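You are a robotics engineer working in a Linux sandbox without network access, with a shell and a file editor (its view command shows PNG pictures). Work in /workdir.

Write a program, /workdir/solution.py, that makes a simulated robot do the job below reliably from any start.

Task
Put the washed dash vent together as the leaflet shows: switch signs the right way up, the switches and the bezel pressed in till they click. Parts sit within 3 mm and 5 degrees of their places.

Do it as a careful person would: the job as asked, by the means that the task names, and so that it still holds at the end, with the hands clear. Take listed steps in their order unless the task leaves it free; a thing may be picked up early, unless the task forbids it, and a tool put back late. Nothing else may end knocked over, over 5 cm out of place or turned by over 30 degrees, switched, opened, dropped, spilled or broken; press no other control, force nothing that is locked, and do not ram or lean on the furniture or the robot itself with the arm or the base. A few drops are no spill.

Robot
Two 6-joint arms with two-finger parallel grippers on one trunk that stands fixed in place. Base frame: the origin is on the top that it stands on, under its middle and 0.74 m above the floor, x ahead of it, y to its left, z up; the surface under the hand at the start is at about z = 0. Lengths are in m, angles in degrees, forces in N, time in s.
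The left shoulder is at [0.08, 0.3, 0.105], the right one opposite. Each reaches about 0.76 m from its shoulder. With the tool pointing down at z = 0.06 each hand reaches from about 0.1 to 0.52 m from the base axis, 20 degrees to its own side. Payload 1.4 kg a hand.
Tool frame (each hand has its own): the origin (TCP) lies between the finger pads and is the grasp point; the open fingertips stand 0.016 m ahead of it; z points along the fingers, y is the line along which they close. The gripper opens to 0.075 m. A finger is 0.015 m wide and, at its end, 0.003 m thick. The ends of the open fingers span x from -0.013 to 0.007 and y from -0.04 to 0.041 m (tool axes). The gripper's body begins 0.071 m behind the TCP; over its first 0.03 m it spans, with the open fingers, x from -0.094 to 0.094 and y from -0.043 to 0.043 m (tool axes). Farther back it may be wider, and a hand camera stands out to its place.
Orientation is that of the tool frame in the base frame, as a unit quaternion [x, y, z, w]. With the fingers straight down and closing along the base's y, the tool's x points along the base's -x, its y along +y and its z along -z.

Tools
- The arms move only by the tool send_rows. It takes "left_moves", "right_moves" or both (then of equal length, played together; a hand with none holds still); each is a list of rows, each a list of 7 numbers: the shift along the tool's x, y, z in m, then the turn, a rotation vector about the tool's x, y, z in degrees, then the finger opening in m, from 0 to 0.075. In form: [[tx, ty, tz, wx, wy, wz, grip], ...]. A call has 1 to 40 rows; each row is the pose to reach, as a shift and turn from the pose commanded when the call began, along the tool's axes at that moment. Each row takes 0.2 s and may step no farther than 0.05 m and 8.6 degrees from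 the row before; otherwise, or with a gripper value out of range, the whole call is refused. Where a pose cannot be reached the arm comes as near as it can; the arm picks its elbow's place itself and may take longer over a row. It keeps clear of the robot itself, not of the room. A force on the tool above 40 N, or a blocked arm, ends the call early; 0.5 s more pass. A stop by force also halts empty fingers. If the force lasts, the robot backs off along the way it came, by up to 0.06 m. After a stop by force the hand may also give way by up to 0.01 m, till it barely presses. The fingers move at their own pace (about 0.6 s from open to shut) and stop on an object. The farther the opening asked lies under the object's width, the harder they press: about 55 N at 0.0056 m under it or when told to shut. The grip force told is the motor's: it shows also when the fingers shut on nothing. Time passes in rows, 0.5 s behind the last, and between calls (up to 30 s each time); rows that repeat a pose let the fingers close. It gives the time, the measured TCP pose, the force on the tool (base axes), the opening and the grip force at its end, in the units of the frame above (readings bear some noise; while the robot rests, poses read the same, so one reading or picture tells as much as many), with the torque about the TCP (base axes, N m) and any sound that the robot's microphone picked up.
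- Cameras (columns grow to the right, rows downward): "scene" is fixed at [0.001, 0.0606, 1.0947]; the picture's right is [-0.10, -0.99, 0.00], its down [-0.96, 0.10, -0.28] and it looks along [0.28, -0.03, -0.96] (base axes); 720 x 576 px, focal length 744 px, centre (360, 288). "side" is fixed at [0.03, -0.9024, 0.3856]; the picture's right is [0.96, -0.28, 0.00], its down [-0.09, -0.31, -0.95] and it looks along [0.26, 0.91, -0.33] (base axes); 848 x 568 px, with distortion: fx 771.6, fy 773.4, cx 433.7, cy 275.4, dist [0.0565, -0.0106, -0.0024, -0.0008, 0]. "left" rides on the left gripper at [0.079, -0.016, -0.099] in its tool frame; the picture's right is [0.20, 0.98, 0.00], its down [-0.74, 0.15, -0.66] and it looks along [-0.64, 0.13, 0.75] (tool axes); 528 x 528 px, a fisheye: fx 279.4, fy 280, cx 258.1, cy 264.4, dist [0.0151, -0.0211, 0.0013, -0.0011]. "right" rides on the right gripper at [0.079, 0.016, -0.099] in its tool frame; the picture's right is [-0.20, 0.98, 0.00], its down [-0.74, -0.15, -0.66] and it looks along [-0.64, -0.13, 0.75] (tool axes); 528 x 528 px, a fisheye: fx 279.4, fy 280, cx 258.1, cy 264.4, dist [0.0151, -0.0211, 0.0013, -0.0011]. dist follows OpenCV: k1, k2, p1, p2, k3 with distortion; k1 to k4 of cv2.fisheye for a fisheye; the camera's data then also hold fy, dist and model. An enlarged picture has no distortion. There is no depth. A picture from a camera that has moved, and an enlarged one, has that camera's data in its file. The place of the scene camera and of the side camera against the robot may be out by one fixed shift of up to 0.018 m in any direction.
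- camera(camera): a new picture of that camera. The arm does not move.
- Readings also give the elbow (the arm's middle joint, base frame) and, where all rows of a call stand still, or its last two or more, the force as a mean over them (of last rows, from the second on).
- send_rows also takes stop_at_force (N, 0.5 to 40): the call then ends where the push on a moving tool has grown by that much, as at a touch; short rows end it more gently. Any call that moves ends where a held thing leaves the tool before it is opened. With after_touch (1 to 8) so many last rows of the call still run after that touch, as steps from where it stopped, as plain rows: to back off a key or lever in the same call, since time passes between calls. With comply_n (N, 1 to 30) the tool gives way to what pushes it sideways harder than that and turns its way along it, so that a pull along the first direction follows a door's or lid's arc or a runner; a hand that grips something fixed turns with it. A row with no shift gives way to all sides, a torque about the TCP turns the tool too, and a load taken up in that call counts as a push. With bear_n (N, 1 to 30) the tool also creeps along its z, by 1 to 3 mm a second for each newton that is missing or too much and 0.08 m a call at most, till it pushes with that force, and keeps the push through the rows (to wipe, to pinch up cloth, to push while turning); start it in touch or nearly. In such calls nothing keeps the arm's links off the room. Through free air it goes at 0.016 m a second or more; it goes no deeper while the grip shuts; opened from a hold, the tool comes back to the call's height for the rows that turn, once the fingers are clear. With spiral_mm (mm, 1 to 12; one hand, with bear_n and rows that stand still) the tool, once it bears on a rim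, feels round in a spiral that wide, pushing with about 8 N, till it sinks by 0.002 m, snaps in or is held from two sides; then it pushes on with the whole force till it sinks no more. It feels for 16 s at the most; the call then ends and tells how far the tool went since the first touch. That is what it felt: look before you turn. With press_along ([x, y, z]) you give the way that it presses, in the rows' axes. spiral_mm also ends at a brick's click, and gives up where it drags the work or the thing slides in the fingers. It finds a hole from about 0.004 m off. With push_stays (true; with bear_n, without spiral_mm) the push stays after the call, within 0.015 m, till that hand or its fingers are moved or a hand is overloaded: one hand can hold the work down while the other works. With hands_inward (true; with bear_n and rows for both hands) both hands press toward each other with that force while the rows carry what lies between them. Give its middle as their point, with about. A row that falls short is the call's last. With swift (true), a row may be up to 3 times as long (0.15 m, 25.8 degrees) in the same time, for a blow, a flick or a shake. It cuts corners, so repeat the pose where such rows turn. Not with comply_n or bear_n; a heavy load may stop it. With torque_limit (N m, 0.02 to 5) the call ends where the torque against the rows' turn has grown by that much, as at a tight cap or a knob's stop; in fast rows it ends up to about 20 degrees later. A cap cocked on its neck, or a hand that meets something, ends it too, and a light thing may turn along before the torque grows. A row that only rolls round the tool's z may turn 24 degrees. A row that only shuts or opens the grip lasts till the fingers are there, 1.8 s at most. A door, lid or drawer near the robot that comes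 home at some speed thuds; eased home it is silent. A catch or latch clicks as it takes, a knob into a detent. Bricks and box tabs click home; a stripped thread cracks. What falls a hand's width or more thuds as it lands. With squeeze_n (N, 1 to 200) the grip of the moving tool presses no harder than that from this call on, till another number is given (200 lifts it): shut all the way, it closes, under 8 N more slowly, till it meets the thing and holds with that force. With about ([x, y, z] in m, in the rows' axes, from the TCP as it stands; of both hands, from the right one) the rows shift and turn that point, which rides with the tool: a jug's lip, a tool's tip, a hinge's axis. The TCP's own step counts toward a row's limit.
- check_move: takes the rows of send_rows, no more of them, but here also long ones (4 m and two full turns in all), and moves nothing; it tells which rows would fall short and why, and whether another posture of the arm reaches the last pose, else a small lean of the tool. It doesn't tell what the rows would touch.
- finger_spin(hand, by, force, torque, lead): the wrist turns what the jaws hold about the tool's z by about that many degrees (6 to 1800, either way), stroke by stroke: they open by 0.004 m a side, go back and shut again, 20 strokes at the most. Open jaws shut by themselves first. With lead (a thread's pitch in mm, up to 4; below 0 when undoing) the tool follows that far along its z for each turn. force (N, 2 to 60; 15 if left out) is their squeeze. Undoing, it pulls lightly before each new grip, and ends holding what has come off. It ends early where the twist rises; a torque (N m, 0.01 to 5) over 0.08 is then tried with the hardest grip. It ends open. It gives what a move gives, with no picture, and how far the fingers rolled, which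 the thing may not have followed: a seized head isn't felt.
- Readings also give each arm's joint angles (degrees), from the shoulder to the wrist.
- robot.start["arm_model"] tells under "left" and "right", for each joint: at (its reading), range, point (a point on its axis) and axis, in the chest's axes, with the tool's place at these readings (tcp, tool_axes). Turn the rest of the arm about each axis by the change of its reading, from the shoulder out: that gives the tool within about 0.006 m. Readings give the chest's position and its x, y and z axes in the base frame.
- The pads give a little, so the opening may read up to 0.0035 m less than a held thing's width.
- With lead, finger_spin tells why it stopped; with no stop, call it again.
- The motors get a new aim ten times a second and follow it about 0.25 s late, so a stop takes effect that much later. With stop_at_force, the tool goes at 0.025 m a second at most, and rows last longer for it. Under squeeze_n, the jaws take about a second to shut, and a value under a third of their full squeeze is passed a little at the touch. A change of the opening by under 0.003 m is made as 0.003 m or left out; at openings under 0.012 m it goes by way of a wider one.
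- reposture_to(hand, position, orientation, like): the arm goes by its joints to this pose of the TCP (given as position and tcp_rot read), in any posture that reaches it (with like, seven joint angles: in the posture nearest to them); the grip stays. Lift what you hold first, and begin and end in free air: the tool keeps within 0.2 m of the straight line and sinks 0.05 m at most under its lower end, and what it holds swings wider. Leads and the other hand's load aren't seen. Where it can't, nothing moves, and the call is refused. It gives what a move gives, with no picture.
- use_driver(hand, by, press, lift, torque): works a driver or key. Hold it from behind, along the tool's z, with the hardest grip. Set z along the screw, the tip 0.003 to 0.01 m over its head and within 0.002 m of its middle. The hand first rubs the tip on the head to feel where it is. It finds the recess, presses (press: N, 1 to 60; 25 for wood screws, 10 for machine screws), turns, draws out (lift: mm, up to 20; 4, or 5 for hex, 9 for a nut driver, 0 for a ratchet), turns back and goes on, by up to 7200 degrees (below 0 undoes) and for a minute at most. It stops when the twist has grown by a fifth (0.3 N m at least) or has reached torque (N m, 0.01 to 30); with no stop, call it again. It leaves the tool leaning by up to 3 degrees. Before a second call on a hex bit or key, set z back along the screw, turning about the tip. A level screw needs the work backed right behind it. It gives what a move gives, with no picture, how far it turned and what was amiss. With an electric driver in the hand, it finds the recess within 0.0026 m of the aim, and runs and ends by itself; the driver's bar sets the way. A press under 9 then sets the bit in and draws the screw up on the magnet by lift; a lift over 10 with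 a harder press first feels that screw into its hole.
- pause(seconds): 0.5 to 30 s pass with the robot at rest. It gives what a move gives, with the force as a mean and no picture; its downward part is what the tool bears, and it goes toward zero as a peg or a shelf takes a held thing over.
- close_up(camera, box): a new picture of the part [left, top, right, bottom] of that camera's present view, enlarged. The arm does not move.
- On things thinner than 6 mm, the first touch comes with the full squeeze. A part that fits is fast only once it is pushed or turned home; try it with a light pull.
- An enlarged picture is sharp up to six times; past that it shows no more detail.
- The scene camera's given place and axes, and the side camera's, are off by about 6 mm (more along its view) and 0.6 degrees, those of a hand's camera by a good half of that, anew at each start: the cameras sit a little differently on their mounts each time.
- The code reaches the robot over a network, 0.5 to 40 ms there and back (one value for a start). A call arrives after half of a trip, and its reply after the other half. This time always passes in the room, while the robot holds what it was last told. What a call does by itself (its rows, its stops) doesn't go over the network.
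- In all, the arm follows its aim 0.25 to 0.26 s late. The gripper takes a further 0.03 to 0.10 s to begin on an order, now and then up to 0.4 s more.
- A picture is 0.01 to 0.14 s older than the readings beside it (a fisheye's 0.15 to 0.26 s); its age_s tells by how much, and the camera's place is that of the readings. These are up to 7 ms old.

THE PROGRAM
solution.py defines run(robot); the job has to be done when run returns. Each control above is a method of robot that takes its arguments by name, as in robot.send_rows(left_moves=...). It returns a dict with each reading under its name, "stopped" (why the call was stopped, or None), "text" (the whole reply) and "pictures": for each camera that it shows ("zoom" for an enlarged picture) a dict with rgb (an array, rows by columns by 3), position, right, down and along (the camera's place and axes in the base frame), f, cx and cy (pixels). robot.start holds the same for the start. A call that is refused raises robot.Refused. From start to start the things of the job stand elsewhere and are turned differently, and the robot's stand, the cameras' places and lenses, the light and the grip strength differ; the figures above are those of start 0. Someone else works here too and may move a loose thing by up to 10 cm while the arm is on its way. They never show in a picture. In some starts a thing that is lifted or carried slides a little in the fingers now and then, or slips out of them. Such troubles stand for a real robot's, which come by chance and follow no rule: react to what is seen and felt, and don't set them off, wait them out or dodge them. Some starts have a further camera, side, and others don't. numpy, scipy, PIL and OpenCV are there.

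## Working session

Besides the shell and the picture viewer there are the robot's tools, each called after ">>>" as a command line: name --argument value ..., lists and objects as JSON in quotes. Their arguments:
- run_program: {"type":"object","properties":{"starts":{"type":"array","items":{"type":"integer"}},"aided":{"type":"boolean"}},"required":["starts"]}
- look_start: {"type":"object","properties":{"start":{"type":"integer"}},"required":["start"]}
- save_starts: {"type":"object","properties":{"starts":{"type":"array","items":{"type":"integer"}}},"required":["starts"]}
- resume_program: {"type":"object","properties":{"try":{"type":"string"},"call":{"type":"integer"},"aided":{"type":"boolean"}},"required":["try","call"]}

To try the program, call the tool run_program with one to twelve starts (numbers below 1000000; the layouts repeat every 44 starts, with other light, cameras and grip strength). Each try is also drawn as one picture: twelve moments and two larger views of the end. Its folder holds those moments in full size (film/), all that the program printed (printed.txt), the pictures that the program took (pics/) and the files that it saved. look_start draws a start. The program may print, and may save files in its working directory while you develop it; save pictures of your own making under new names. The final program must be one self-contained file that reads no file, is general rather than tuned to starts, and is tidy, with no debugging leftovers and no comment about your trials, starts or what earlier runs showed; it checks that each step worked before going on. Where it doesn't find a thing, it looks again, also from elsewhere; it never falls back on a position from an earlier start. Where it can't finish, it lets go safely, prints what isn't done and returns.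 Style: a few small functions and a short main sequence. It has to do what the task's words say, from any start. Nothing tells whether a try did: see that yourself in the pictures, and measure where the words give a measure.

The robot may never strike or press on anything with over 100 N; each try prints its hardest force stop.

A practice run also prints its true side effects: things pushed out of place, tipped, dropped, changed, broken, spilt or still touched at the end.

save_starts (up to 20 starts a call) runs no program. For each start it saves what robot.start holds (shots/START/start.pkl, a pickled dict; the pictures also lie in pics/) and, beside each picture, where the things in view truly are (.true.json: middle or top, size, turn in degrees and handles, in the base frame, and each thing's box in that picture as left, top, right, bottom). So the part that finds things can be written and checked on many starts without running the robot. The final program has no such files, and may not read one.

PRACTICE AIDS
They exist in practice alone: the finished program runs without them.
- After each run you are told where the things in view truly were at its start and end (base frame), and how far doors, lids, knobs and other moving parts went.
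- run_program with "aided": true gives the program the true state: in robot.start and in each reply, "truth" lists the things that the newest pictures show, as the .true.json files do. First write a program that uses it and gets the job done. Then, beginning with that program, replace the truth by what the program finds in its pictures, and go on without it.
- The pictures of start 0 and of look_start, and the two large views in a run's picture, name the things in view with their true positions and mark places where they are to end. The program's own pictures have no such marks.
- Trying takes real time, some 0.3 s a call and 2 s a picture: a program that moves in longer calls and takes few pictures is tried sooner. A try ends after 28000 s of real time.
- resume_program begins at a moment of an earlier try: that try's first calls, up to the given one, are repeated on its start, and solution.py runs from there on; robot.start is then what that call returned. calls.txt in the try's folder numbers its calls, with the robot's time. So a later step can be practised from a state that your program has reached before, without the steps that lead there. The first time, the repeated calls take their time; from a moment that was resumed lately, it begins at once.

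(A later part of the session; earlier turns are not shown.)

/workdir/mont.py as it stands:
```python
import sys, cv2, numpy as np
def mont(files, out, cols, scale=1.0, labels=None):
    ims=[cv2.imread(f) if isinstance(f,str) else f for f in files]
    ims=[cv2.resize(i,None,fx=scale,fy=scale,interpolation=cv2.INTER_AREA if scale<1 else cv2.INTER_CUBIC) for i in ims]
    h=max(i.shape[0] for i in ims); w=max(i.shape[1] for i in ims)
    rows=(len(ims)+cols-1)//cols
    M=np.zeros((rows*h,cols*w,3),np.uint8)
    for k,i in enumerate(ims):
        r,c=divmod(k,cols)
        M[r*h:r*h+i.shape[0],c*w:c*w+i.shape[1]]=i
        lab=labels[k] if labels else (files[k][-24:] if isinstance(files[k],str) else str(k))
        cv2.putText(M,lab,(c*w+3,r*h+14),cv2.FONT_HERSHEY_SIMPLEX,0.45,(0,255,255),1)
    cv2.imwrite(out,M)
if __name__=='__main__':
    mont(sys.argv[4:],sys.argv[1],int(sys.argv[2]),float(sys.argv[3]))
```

```bash
cd /workdir && ls runs/040_start0/film; python3 - <<'EOF'
from mont import mont
import glob
d='runs/040_start0'
fs=[glob.glob('%s/s%03d_*.jpg'%(d,k))[0] for k in (8,9)]+sorted(glob.glob(d+'/film/*'))[5:7]
mont(fs,'v/a.png',4,0.85,[f.split('/')[-1] for f in fs])
EOF
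```

```text
00_0s.png
01_44s.png
02_86s.png
03_129s.png
04_186s.png
05_266s.png
06_372s.png
07_522s.png
08_721s.png
09_843s.png
10_987s.png
11_1144s.png
```

View /workdir/v/a.png

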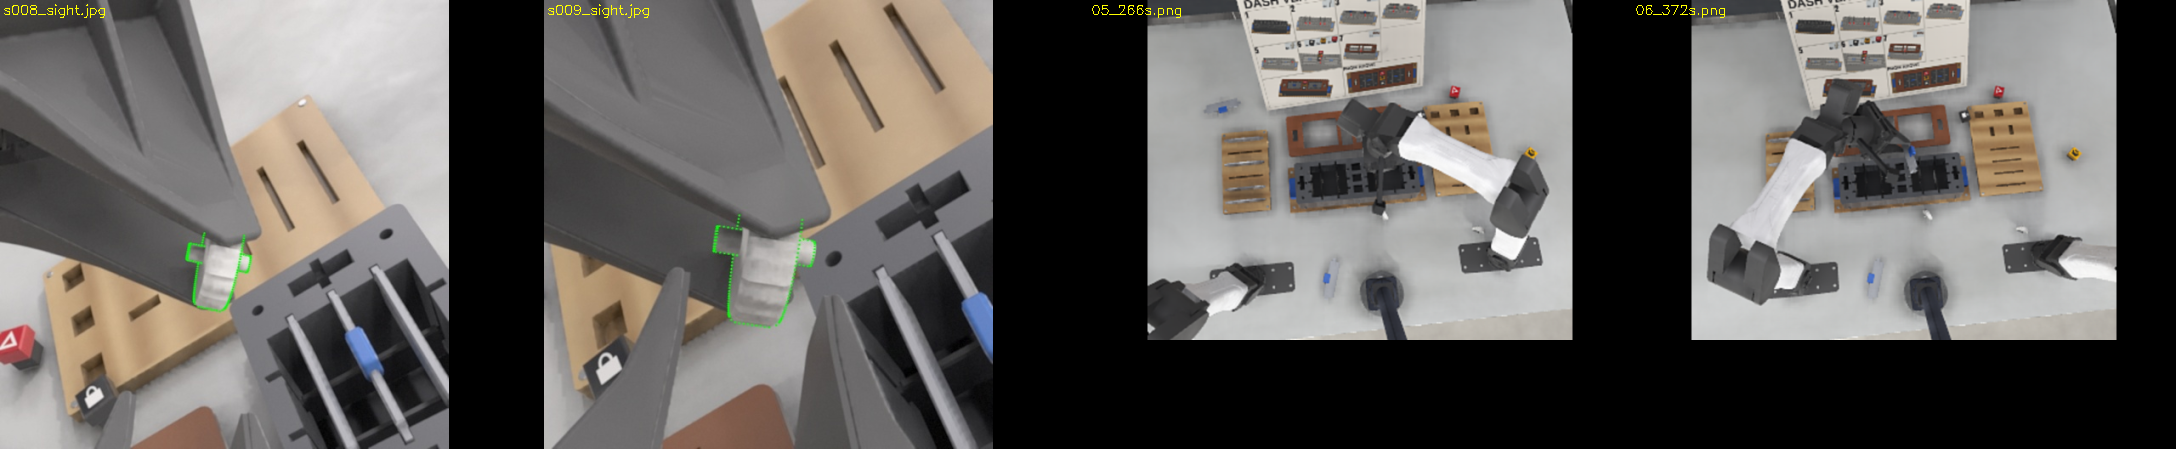

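```bash
cd /workdir; ls; wc -l src/*.py; cat final.py; cat build.py
```

```text
bak
base0.py
bases.pkl
body.pkl
build.py
cal1.pkl
cal2.pkl
dev.py
e1.py
e2.py
ed.py
final.py
lg.sh
lib.py
lock.pkl
log.txt
mkres.py
mont.py
ov.pkl
p1.py
p2.py
p3.py
p4.py
p5.py
p_a.txt
p_b.txt
par_fix.pkl
pics
plan_all.txt
runs
self.pkl
shots
sm.py
sn.py
solution.py
src
src_old1
src_old2
src_old3
st1.py
st2.py
start0
sw.pkl
t1.py
t10.py
t11.py
t12.py
t13.py
t14.py
t15.py
t16.py
t17.py
t18.py
t2.py
t20.py
t21.py
t22.py
t23.py
t24.py
t25.py
t26.py
t27.py
t28.py
t29.py
t3.py
t30.py
t31.py
t32.py
t33.py
t34.py
t35.py
t36.py
t37.py
t38.py
t39.py
t4.py
t40.py
t41.py
t42.py
t43.py
t44.py
t45.py
t46.py
t47.py
t48.py
t49.py
t5.py
t50.py
t51.py
t52.py
t53.py
t54.py
t55.py
t56.py
t6.py
t7.py
t8.py
t9.py
tr.py
v
vl.py
x_cal.py
x_common.py
x_dev.py
x_fr.py
x_g.py
x_pr.py
x_r1.py
x_r2.py
x_r3.py
x_r4.py
x_r5.py
x_r6.py
x_res.py
x_s.py
x_sv.py
x_turn.py
x_v1.py
x_v2.py
x_v3.py
    85 src/a_math.py
   128 src/b_shape.py
   230 src/c_parts.py
   190 src/d_vision.py
    65 src/e_kin.py
   194 src/f_arm.py
    77 src/g_ground.py
   161 src/h_plan.py
   138 src/i_survey.py
   159 src/j_bench.py
   138 src/k_seeing.py
   221 src/l_skills.py
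   121 src/m_main.py
  1907 total
"""Builds the tidy solution.py from src, without the development lines."""
import glob,re,sys,ast
out=[]
for f in sorted(glob.glob('/workdir/src/*.py')):
    for l in open(f).read().rstrip('\n').split('\n'):
        if re.match(r'\s*(note|snap)\(',l) or ' and note(' in l or l.strip()=='before = arm.tool()' or l.rstrip().endswith('#dev'): continue
        out.append(l)
    out.append('')
txt='\n'.join(out)
assert not re.search(r'\b(note|snap|vs|keep)\(|traceback',txt), re.search(r'.*(\b(note|snap|vs|keep)\(|traceback).*',txt)
ast.parse(txt)
open(sys.argv[1] if len(sys.argv)>1 else '/workdir/solution.py','w').write(txt); print(len(txt.splitlines()),'lines')
import sys,glob
parts=[f for f in sorted(glob.glob('/workdir/src/*.py'))]
txt='\n'.join(open(f).read().rstrip('\n')+'\n' for f in parts)
for extra in sys.argv[1:]: txt+='\n\n'+open(extra).read()
open('/workdir/solution.py','w').write(txt)
print(len(txt.splitlines()),'lines')
```

```bash
cd /workdir; cat src/a_math.py src/b_shape.py src/c_parts.py
```

```text
"""Assembles the dash vent as its leaflet shows.

Lengths are in mm and angles in degrees; a pose is a 4 x 4 matrix. Parts are found by fitting their
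edges in pictures. The hand cameras guide every grasp and every placing, and check each result.
"""
import contextlib
import functools
import itertools

import cv2
import numpy as np
from numpy.linalg import inv, norm
from scipy.spatial import ConvexHull
from scipy.spatial.transform import Rotation


# ---------------------------------------------------------------- poses

def pose(origin=(0, 0, 0), axes=np.eye(3)):
    result = np.zeros(np.broadcast_shapes(np.shape(origin)[:-1], np.shape(axes)[:-2]) + (4, 4))
    result[..., :3, :3], result[..., :3, 3], result[..., 3, 3] = axes, origin, 1
    return result


def rotation(vectors):
    """The matrices of rotation vectors."""
    return Rotation.from_rotvec(np.radians(vectors).reshape(-1, 3)).as_matrix().reshape(np.shape(vectors) + (3,))


def shift(x=0.0, y=0.0, z=0.0):
    return pose((x, y, z))


def turn(x=0.0, y=0.0, z=0.0):
    return pose(axes=rotation((x, y, z)))


def yaws(angles):
    """Turns about z."""
    return pose(axes=rotation(np.outer(angles, (0, 0, 1))))


def twist(steps):
    """The poses of shifts with rotation vectors."""
    steps = np.asarray(steps, float)
    return pose(steps[..., :3], rotation(steps[..., 3:]))


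def gap(start, end):
    """The shift and rotation vector from one pose to another, in the axes of the first."""
    step = inv(start) @ end
    turned = Rotation.from_matrix(step[..., :3, :3].reshape(-1, 3, 3)).as_rotvec(degrees=True)
    return np.concatenate([step[..., :3, 3], turned.reshape(step.shape[:-2] + (3,))], axis=-1)


def place(frame, points):
    """Where points of a frame lie; with many frames, all the points for each of them."""
    origin = frame[:3, 3] if frame.ndim == 2 else frame[..., None, :3, 3]
    return np.asarray(points, float) @ np.swapaxes(frame[..., :3, :3], -1, -2) + origin


def upright(frame):
    """A pose, set level on the table."""
    return shift(*frame[:2, 3]) @ turn(z=np.degrees(np.arctan2(frame[1, 0], frame[0, 0])))


def unit(vectors):
    return vectors / (norm(vectors, axis=-1, keepdims=True) + 1e-12)


def carry(frame):
    """The matrix that tells a small shift and turn in the axes of this pose."""
    back = frame[:3, :3].T
    lever = np.radians(np.cross(np.eye(3), frame[:3, 3])).T
    return np.block([[back, back @ lever], [np.zeros((3, 3)), back]])


def spread(*sizes):
    """The covariance of independent errors of these sizes."""
    return np.diag(np.square(np.array(sizes, float)))


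def told_in(frame, doubt):
    """The covariance of a small shift and turn, told in the axes of this pose."""
    return carry(frame) @ doubt @ carry(frame).T

# ---------------------------------------------------------------- shapes

class Block:
    """A convex solid."""

    def __init__(self, corners):
        hull = ConvexHull(corners)
        self.corners = hull.points[hull.vertices]
        self.planes = np.unique(hull.equations.round(5), axis=0)
        self.edges, self.rings = [], []
        for face, (simplex, others) in enumerate(zip(hull.simplices, hull.neighbors)):
            for skipped, other in enumerate(others):
                one, two = hull.equations[face, :3], hull.equations[other, :3]
                if other > face and one @ two < 0.9999:
                    self.edges.append((*hull.points[np.delete(simplex, skipped)], one, two))

    def depth(self, points):
        return -(points @ self.planes[:, :3].T + self.planes[:, 3]).max(axis=1)

    def hides(self, points, eye):
        start = points @ self.planes[:, :3].T + self.planes[:, 3] + 0.05
        slope = (eye - points) @ self.planes[:, :3].T + 1e-9
        crossing = -start / slope
        enter = np.where(slope < 0, crossing, 0).max(axis=1)
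        return np.maximum(enter, 0) < np.where(slope > 0, crossing, 1).min(axis=1)


class Plate:
    """A flat top with holes, seen from above. Outlines are lists of (x, y)."""

    def __init__(self, outline, holes, top, bottom):
        self.top, self.bottom, self.low = top, bottom, np.min(outline, axis=0) - 1
        self.corners = np.array([(x, y, z) for x, y in outline for z in (top, bottom)])
        self.solid = np.zeros(self.cell(np.max(outline, axis=0) + 1)[::-1], np.uint8)
        self.rings = [np.c_[ring, np.full(len(ring), top)] for ring in [outline] + holes]
        self.edges, up = [], np.array([0, 0, 1.0])
        for number, ring in enumerate([outline] + holes):
            cv2.fillPoly(self.solid, [self.cell(np.array(ring))], 1 if number == 0 else 2)
            self.edges += [(np.r_[a, top], np.r_[b, top], up, up) for a, b in zip(ring, np.roll(ring, -1, axis=0))]

    def cell(self, points):
        return np.round((points - self.low) * 4).astype(np.int32)

    def under(self, points):
        """What lies under each point: 0 nothing, 1 the plate, 2 a hole in it."""
        column, row = np.clip(self.cell(points[:, :2]), 0, np.array(self.solid.shape[::-1]) - 1).T
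        return self.solid[row, column]

    def depth(self, points):
        return np.full(len(points), -np.inf)

    def pierced(self, points):
        """Whether any of the points lies well inside it."""
        solid = np.all([self.under(points + corner) == 1 for corner in box(4, 4, 0)], axis=0)
        return (solid & (points[:, 2] < self.top - 3)).any()

    def hides(self, points, eye):
        part = (self.top - points[:, 2]) / (eye[2] - points[:, 2] + 1e-9)
        crossed = self.under(points + part[:, None] * (eye - points))
        return (points[:, 2] < self.top - 0.05) & ((crossed == 1) | (crossed == 0) & (self.under(points) > 0))


class Shape:
    """Solids, with points spaced along their edges."""

    def __init__(self, *solids, spacing=1.0):
        self.solids, rows = solids, []
        self.corners = np.vstack([solid.corners for solid in solids])
        for solid in solids:
            for start, end, one, two in solid.edges:
                count = max(1, round(norm(end - start) / spacing))
                points = start + np.outer((np.arange(count) + 0.5) / count, end - start)
                for other in solids:
                    if other is not solid:
                        points = points[other.depth(points) < -0.02]
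                rows += [np.r_[point, unit(end - start), one, two] for point in points]
        self.points, self.along, self.one, self.two = np.hsplit(np.array(rows).reshape(-1, 12), 4)
        self.sharp = (self.one * self.two).sum(axis=1) < 0.6
        self.sharp |= (self.one == self.two).all(axis=1)

    def hides(self, points, eye):
        return np.any([solid.hides(points, eye) for solid in self.solids], axis=0)

    def showing(self, eye):
        """Which edge points show from that place."""
        sight = unit(eye - self.points)
        one, two = (sight * self.one).sum(axis=1) > 0.02, (sight * self.two).sum(axis=1) > 0.02
        seen = np.flatnonzero((one ^ two) | (one & two & self.sharp))
        return seen[~self.hides(self.points[seen], eye)]


def box(x, y, z):
    """Corners of a box; a side is given by its two ends or, about zero, by its length."""
    return np.array(list(itertools.product(*[(-s / 2, s / 2) if np.isscalar(s) else s for s in (x, y, z)])), float)


def around(points, margin):
    """The corners of a box that holds these points with a margin."""
    return box(*zip(points.min(axis=0) - margin, points.max(axis=0) + margin))


def oblong(x, y, size_x, size_y, radius=0.0):
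    arc = np.radians(np.linspace(0, 90, 5 if radius else 1))
    ring = []
    for quarter, (sign_x, sign_y) in enumerate(((1, 1), (-1, 1), (-1, -1), (1, -1))):
        middle = np.array([x + sign_x * (size_x / 2 - radius), y + sign_y * (size_y / 2 - radius)])
        ring += [middle + radius * np.array([np.cos(a), np.sin(a)]) for a in arc + quarter * np.pi / 2]
    return ring


def circle(x, y, radius, sides=12):
    return [np.array([x + radius * np.cos(a), y + radius * np.sin(a)]) for a in np.arange(sides) * 2 * np.pi / sides]


def notched(x, y, size_x, size_y, notches_x, depth_x, notches_y, depth_y, width):
    """An oblong with notches that run out along x (at the given y) and along y (at the given x)."""
    ring = []
    for sign in (1, -1):
        for half, other, notches, depth, order in ((size_x / 2, size_y / 2, notches_x, depth_x, 1),
                                                   (size_y / 2, size_x / 2, notches_y, depth_y, -1)):
            side = [(half, -other)]
            for at in notches:
                side += [(half, at - width / 2), (half + depth, at - width / 2),
                         (half + depth, at + width / 2), (half, at + width / 2)]
            ring += [np.array([x, y]) + sign * np.array((a, b) if order == 1 else (-b, a)) for a, b in side]
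    return ring


# ---------------------------------------------------------------- the vent
# The work frame lies on the table under the housing's middle, with y along the housing.

TOP, RACK_TOP = 68.0, 12.0


def unseen(corners):
    block = Block(corners)
    block.edges = []
    return block


def housing_top():
    holes = [oblong(x, 0, 18, 22) for x in (-27, 0, 27)]
    for side in (1, -1):
        holes += [notched(0, side * 67, 76, 86, (-19, 19), 8, (-23, 0, 23), 7, 4.6),
                  notched(0, side * 131, 34, 11, (), 0, (0,), 5, 5.6),
                  circle(36, side * 131, 3.35), circle(-36, side * 131, 3.35)]
    return Plate(oblong(0, 0, 100, 294, 6), holes, TOP, 0)


def racks():
    pockets = [oblong(165, y, 19, 23) for y in (-327, -275, -223)] + [oblong(115, y, 26, 10.4) for y in (-300, -250)]
    return [Plate(oblong(60, 275, 210, 116, 3), [oblong(x, 275, 5.4, 85.2) for x in (44, 108)], RACK_TOP, 0),
            Plate(oblong(69.8, -275, 244.4, 160, 3), pockets, RACK_TOP, 0)]


HOUSING = Shape(housing_top(), spacing=1.5)
RACKS = Shape(*racks(), spacing=2)
FIXTURES = Shape(*HOUSING.solids, *RACKS.solids, Plate(oblong(0, 0, 116, 339.6, 2), [], 7, 0),
                 unseen(box(99, 293, (0, TOP - 0.3))), unseen(box(50, 335, (0, 27))), spacing=2)

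SURROUNDS = Shape(*HOUSING.solids, *RACKS.solids, unseen(box(116, 340, (0, 7))), unseen(box((500, 540), 1800, (0, 1000))),
                  *(unseen(box(50, (side * 147, side * 168), (0, 27))) for side in (1, -1)))
TRUNK = Shape(unseen(box((-300, -10), 44, (0, 1000))),
              *(unseen([(x, y, z) for x, y in circle(*ring) for z in (0, top)])
                for *ring, top in ((0, 0, 52, 50), (0, 0, 40, 110), (60, 300, 40, 150), (60, -300, 40, 150))),
              *(unseen(box((24, 96), (y - 100, y + 100), (0, 2))) for y in (300, -300)))
LEAFLET = Shape(Plate(oblong(150, 0, 300, 423), [], 0, -3), spacing=4)
LEANING = turn(y=-60)
LEAFLET_STAND = Shape(*(unseen(box((x - 3, 200), 425, (0, 12 + min(x + 10, 150) * 1.74))) for x in range(0, 150, 10)))


def bevelled(x, y, low, high, bevel):
    sizes = np.array([x, y, high - low]) - 2 * bevel * (1 - np.eye(3))
    return Block(np.vstack([box(*size) for size in sizes]) + (0, 0, (low + high) / 2))


def vane(length, height, span, *knob):
    """A vane along x, with its origin on the middle of its upper edge and a tab at each end."""
    return Shape(bevelled(length, 4, -height, 0, 0.9), Block(box(span, 3.6, (13 - height, 21 - height))), *knob)


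def drum(sides, *sizes):
    """A round body along y, from the radius and the length of each of its steps."""
    return Block([(x, y, z) for radius, length in sizes for y in (-length / 2, length / 2) for x, z in circle(0, 0, radius, sides)])


def bezel():
    holes = [oblong(0, 0, 79.6, 27.5)]
    for side in (1, -1):
        holes += [oblong(0, side * 67, 73.4, 87.9), oblong(0, side * 131, 30.2, 12.6)]
    return Shape(Plate(oblong(0, 0, 110, 302, 8), holes, 0, -17), spacing=2)


def switch(*sign):
    """A switch, with its origin on its cap and x up its sign. Each outline of the sign is given by its left half."""
    outlines = [half + [(x, -y) for x, y in half[::-1] if y] for half in sign]
    return Shape(Block(np.vstack([box(24, 26, (-12, -1.5)), box(22, 24, (-12, 0))])), Block(box(17.2, 21.2, (-28, -11))),
                 *(Plate(outline, [], 0.05, 0) for outline in outlines), spacing=0.8)


SHORT_VANE = vane(73.6, 23, 90)
LONG_VANE = vane(83.6, 25, 98)
SLIDER_VANE = Shape(bevelled(21.6, 8, -7.5, 6.5, 1.1), *LONG_VANE.solids)
WHEEL = Shape(drum(24, (14.9, 7.4), (14.1, 9)), drum(12, (2.4, 18.4)), spacing=0.8)
HAZARD = switch([(8.3, 0), (-7.35, 9.5)], [(2.95, 0), (-4.8, 5.1)])
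DEMISTER = switch([(7.4, 5.85), (-2.45, 9.4), (-2.45, 4.45), (2.9, 4.45), (2.9, 2.45), (-2.45, 2.45), (-2.45, 1), (2.9, 1)],
                  [(-3.1, 1), (-8.1, 1)])
LOCK = switch([(8, 0), (7.3, 2), (5.3, 3.5), (2.6, 4.05), (1.7, 4.05), (1.7, 6.2), (-7.75, 6.2)],
              [(6.5, 0), (5.9, 1.3), (4.3, 2.25), (1.7, 2.5)])
BEZEL = bezel()


# ---------------------------------------------------------------- the hand, in its tool frame

PINCH = 11.0    # parts are gripped this far ahead of the TCP, 5 mm short of the fingertips


def fingers(opening):
    """Both fingers, as blocks between sections (z, x from, x to, inner face, outer face)."""
    sections = (16, -4.8, 6.1, 0, 2.9), (-11.4, -25.5, 6.3, 0, 7.5), (-50, -61.7, 8, 3.2, 22.1)
    return [np.vstack([box((x0, x1), side * (opening / 2 + np.array([inner, outer])), (z, z))
                       for z, x0, x1, inner, outer in pair]) for side in (1, -1) for pair in zip(sections, sections[1:])]


def palm(opening, front=-50):
    return box((-94, 14), 2 * max(45, opening / 2 + 28), (-95, front))


def hand_body(opening):
    """The fingers' roots, their slide, its motor, the camera and the camera's stalk."""
    roots = np.vstack([box((-62, 8), opening + 45, (-50, -50)), box((-94, 12), opening + 56, (-71, -62))])
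    return [roots, palm(opening, -71), box((-76, -12), 62, (-175, -95)), box((74, 106), 66, (-126, -95)), box((-12, 80), 40, (-135, -108))]


@functools.cache
def hand_shape(opening):
    return Shape(*map(unseen, fingers(opening) + [palm(opening)]))


@functools.cache
def hand_points(opening):
    """Points along the edges of the fingers, and of the rest of the hand."""
    return [np.vstack([np.vstack([corners, Shape(Block(corners), spacing=spacing).points]) for corners in blocks])
            for blocks, spacing in ((fingers(opening), 6), (hand_body(opening), 25))]


# ---------------------------------------------------------------- the kinds of parts

GRIP = np.dtype([("pose", float, (4, 4)), ("width", float), ("price", float), ("seats", bool), ("floor", bool)])
FROM_ABOVE, ALL_ROUND = range(-50, 51, 10), range(0, 360, 10)
FROM_BOTH_FACES = [*range(-40, 41, 10), *range(140, 221, 10)]
ONE_WAY, EITHER_WAY, EVERY_WAY, ACROSS = yaws([0]), yaws((0, 180)), yaws(ALL_ROUND), turn(z=90)


def grips(at, across, width, pitches, short=0.0, price=0.0, seats=False, floor=False):
    """Poses of the tool that close along a part's axis, on a point or that far short of it. Some can seat the part."""
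    axis = {"x": turn(z=90), "y": np.eye(4), "z": turn(x=90)}[across]
    return np.array([(shift(*at) @ axis @ turn(y=180 + pitch) @ turn(z=flip) @ shift(z=-PINCH - short), width, price, seats, floor)
                     for pitch in pitches for flip in (0, 180)], GRIP)


def resting(shape, tilt):
    """The pose of a shape that lies on the table, so tilted, with its middle over the origin."""
    corners = place(tilt, shape.corners)
    return shift(*-(corners.max(axis=0) + corners.min(axis=0))[:2] / 2, -corners[:, 2].min()) @ tilt


class Kind:
    """What is known of a kind of part.

    tint bounds its first solid's colour against the table's: brightness, red over green, green over blue.
    tilts are the ways it can lie, of which the first so many are steady, and homes its places in the racks.
    twins are the turns that leave it as it is, and guises those that leave its outline so.
    travel is how far it goes down from the mouth of its place; push is the opening of the fingers that press it home.
    """

    def __init__(self, name, shape, tint, tilts, steady, homes, grip_sets, travel, twins=EITHER_WAY, guises=ONE_WAY, push=None):
        self.name, self.shape, self.tint, self.homes = name, shape, np.array(tint), homes
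        self.travel, self.twins, self.guises, self.push = travel, np.array(twins), guises, push
        self.rests, self.grips = np.array([resting(shape, tilt) for tilt in tilts]), np.concatenate(grip_sets)
        self.steady = (self.rests[:steady, None] @ self.twins[:2]).reshape(-1, 4, 4)
        self.radius = norm(shape.corners[:, :2], axis=1).max()
        self.yaws, self.leeway = yaws(np.arange(0, 360, min(10, 250 / self.radius))), max(16, self.radius / 3.2)
        self.fitting = {}

    def matches(self, tints):
        return ((tints > self.tint[0]) & (tints < self.tint[1])).all(axis=-1)

    def twin(self, frame, like):
        """That twin of a pose which is turned most like another pose."""
        twins = frame @ self.twins
        return twins[norm(gap(like, twins)[:, 3:], axis=1).argmin()]


def vane_kind(name, shape, tint, lying, homes, length, height, travel, *grip_sets):
    """A vane can also be taken near an end, by its faces or its edges, or by a tab with the hand leaning over the blade."""
    for end in (1, -1):
        tab = grips((end * (length / 2 + 8.2), 0, 17 - height), "z", 8, FROM_BOTH_FACES, 3, 4, floor=True)
        grip_sets += (tab[(end * tab["pose"][:, 0, 0] < 0) & (end * tab["pose"][:, 0, 2] > -0.2)],
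                      grips((end * 28, 0, -height / 2), "z", height, FROM_BOTH_FACES, 3, 0.5, floor=True),
                      grips((end * 28, 0, -5.5), "y", 4, FROM_ABOVE, price=1.5))
    return Kind(name, shape, tint, [turn(x=lying), turn()], 1, [shift(*home) @ ACROSS for home in homes], grip_sets, travel)


def switch_kind(name, shape, tint, pocket):
    tilts = [turn(), turn(x=76), turn(x=-76), turn(y=76), turn(y=-76), turn(x=180)]
    grip_sets = [grips((0, 0, -4.5), "y", 26, FROM_ABOVE, seats=True), grips((0, 0, -5.5), "y", 26, range(60, 301, 10)),
                 grips((0, 0, -5.5), "x", 24, ALL_ROUND), grips((0, 0, -22), "x", 17.2, range(130, 231, 10), price=0.5)]
    return Kind(name, shape, tint, tilts, 6, [shift(165, pocket, 30)], grip_sets, 15, ONE_WAY, yaws((0, 90, 180, 270)), push=0)


DARK, PALE = ((-1.9, -0.12, -0.14), (-0.6, 0.12, 0.1)), ((-0.5, -0.07, -0.1), (0.6, 0.07, 0.07))
BLADE_GRIPS = grips((0, 0, -5.5), "y", 4, FROM_ABOVE, seats=True)
SHORT = vane_kind("short vane", SHORT_VANE, DARK, 90, [(x, -275, 27) for x in (-30, 2, 34, 66)], 73.6, 23, 35.2, BLADE_GRIPS)
LONG = vane_kind("long vane", LONG_VANE, PALE, 90, [(x, 275, 29) for x in (-20, 12, 76, 140)], 83.6, 25, 7.5, BLADE_GRIPS)
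SLIDER = vane_kind("slider vane", SLIDER_VANE, ((-1.1, -0.7, -0.9), (0.1, -0.12, -0.25)), 83, [(x, 275, 29) for x in (44, 108)], 83.6, 25, 7.5,
                   grips((0, 0, 0), "y", 8, FROM_ABOVE, seats=True), grips((0, 0, -9.25), "z", 31.5, FROM_BOTH_FACES, 2, 1, floor=True))
THUMBWHEEL = Kind("thumbwheel", WHEEL, PALE, [turn(), turn(x=64), turn(x=90)], 1, [shift(115, y, 19) for y in (-300, -250)],
                  [grips((0, 0, 0), "y", 9, ALL_ROUND, 9.5, seats=True), grips((0, 0, 0), "x", 29.6, ALL_ROUND, price=1)], 21,
                  [turn(y=roll) @ way for roll in ALL_ROUND for way in EITHER_WAY])
HAZARD_SWITCH = switch_kind("hazard switch", HAZARD, ((-1.5, 0.75, -0.4), (-0.1, 1.9, 0.08)), -275)
DEMISTER_SWITCH = switch_kind("demister switch", DEMISTER, ((-1.1, 0.1, 0.66), (0, 0.42, 2.4)), -327)
LOCK_SWITCH = switch_kind("lock switch", LOCK, DARK, -223)
FRONT = Kind("bezel", BEZEL, ((-1.3, 0.3, 0), (-0.1, 0.8, 0.45)), [turn()], 1, [],
             [grips((x, 0, 0), "y", 46, range(-30, 31, 10), seats=True) for x in (-11.5, 11.5)], 9.5, push=36)
KINDS = {FRONT: 1, SLIDER: 2, HAZARD_SWITCH: 1, DEMISTER_SWITCH: 1, SHORT: 4, LOCK_SWITCH: 1, LONG: 4, THUMBWHEEL: 2}


class Part:
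    """A part and where it was last seen. It is sighted once it is known which way it lies, and seated once it is home."""

    def __init__(self, kind, frame):
        self.kind, self.shape, self.frame, self.score = kind, kind.shape, frame, 0.0
        self.sighted, self.seated, self.tries = False, False, 0

    def corners(self):
        return place(self.frame, self.shape.corners)

    def middle(self):
        return self.corners().mean(axis=0)

    def holds(self, point):
        """Whether a point lies in the part, or nearly."""
        return any(solid.depth(place(inv(self.frame), [point]))[0] > -5 for solid in self.shape.solids)

    def at_home(self):
        return any(norm((self.frame - home)[:3, 3]) < 3 for home in self.kind.homes)

    def on_housing(self):
        return (abs(self.middle()[:2]) < (50, 147)).all()

    def is_near(self, frame, distance, angle):
        off = gap(self.kind.twin(frame, self.frame), self.frame)
        return norm(off[:3]) < distance and norm(off[3:]) < angle

    def move(self, frame):
        self.frame = self.kind.twin(frame, self.frame)
```

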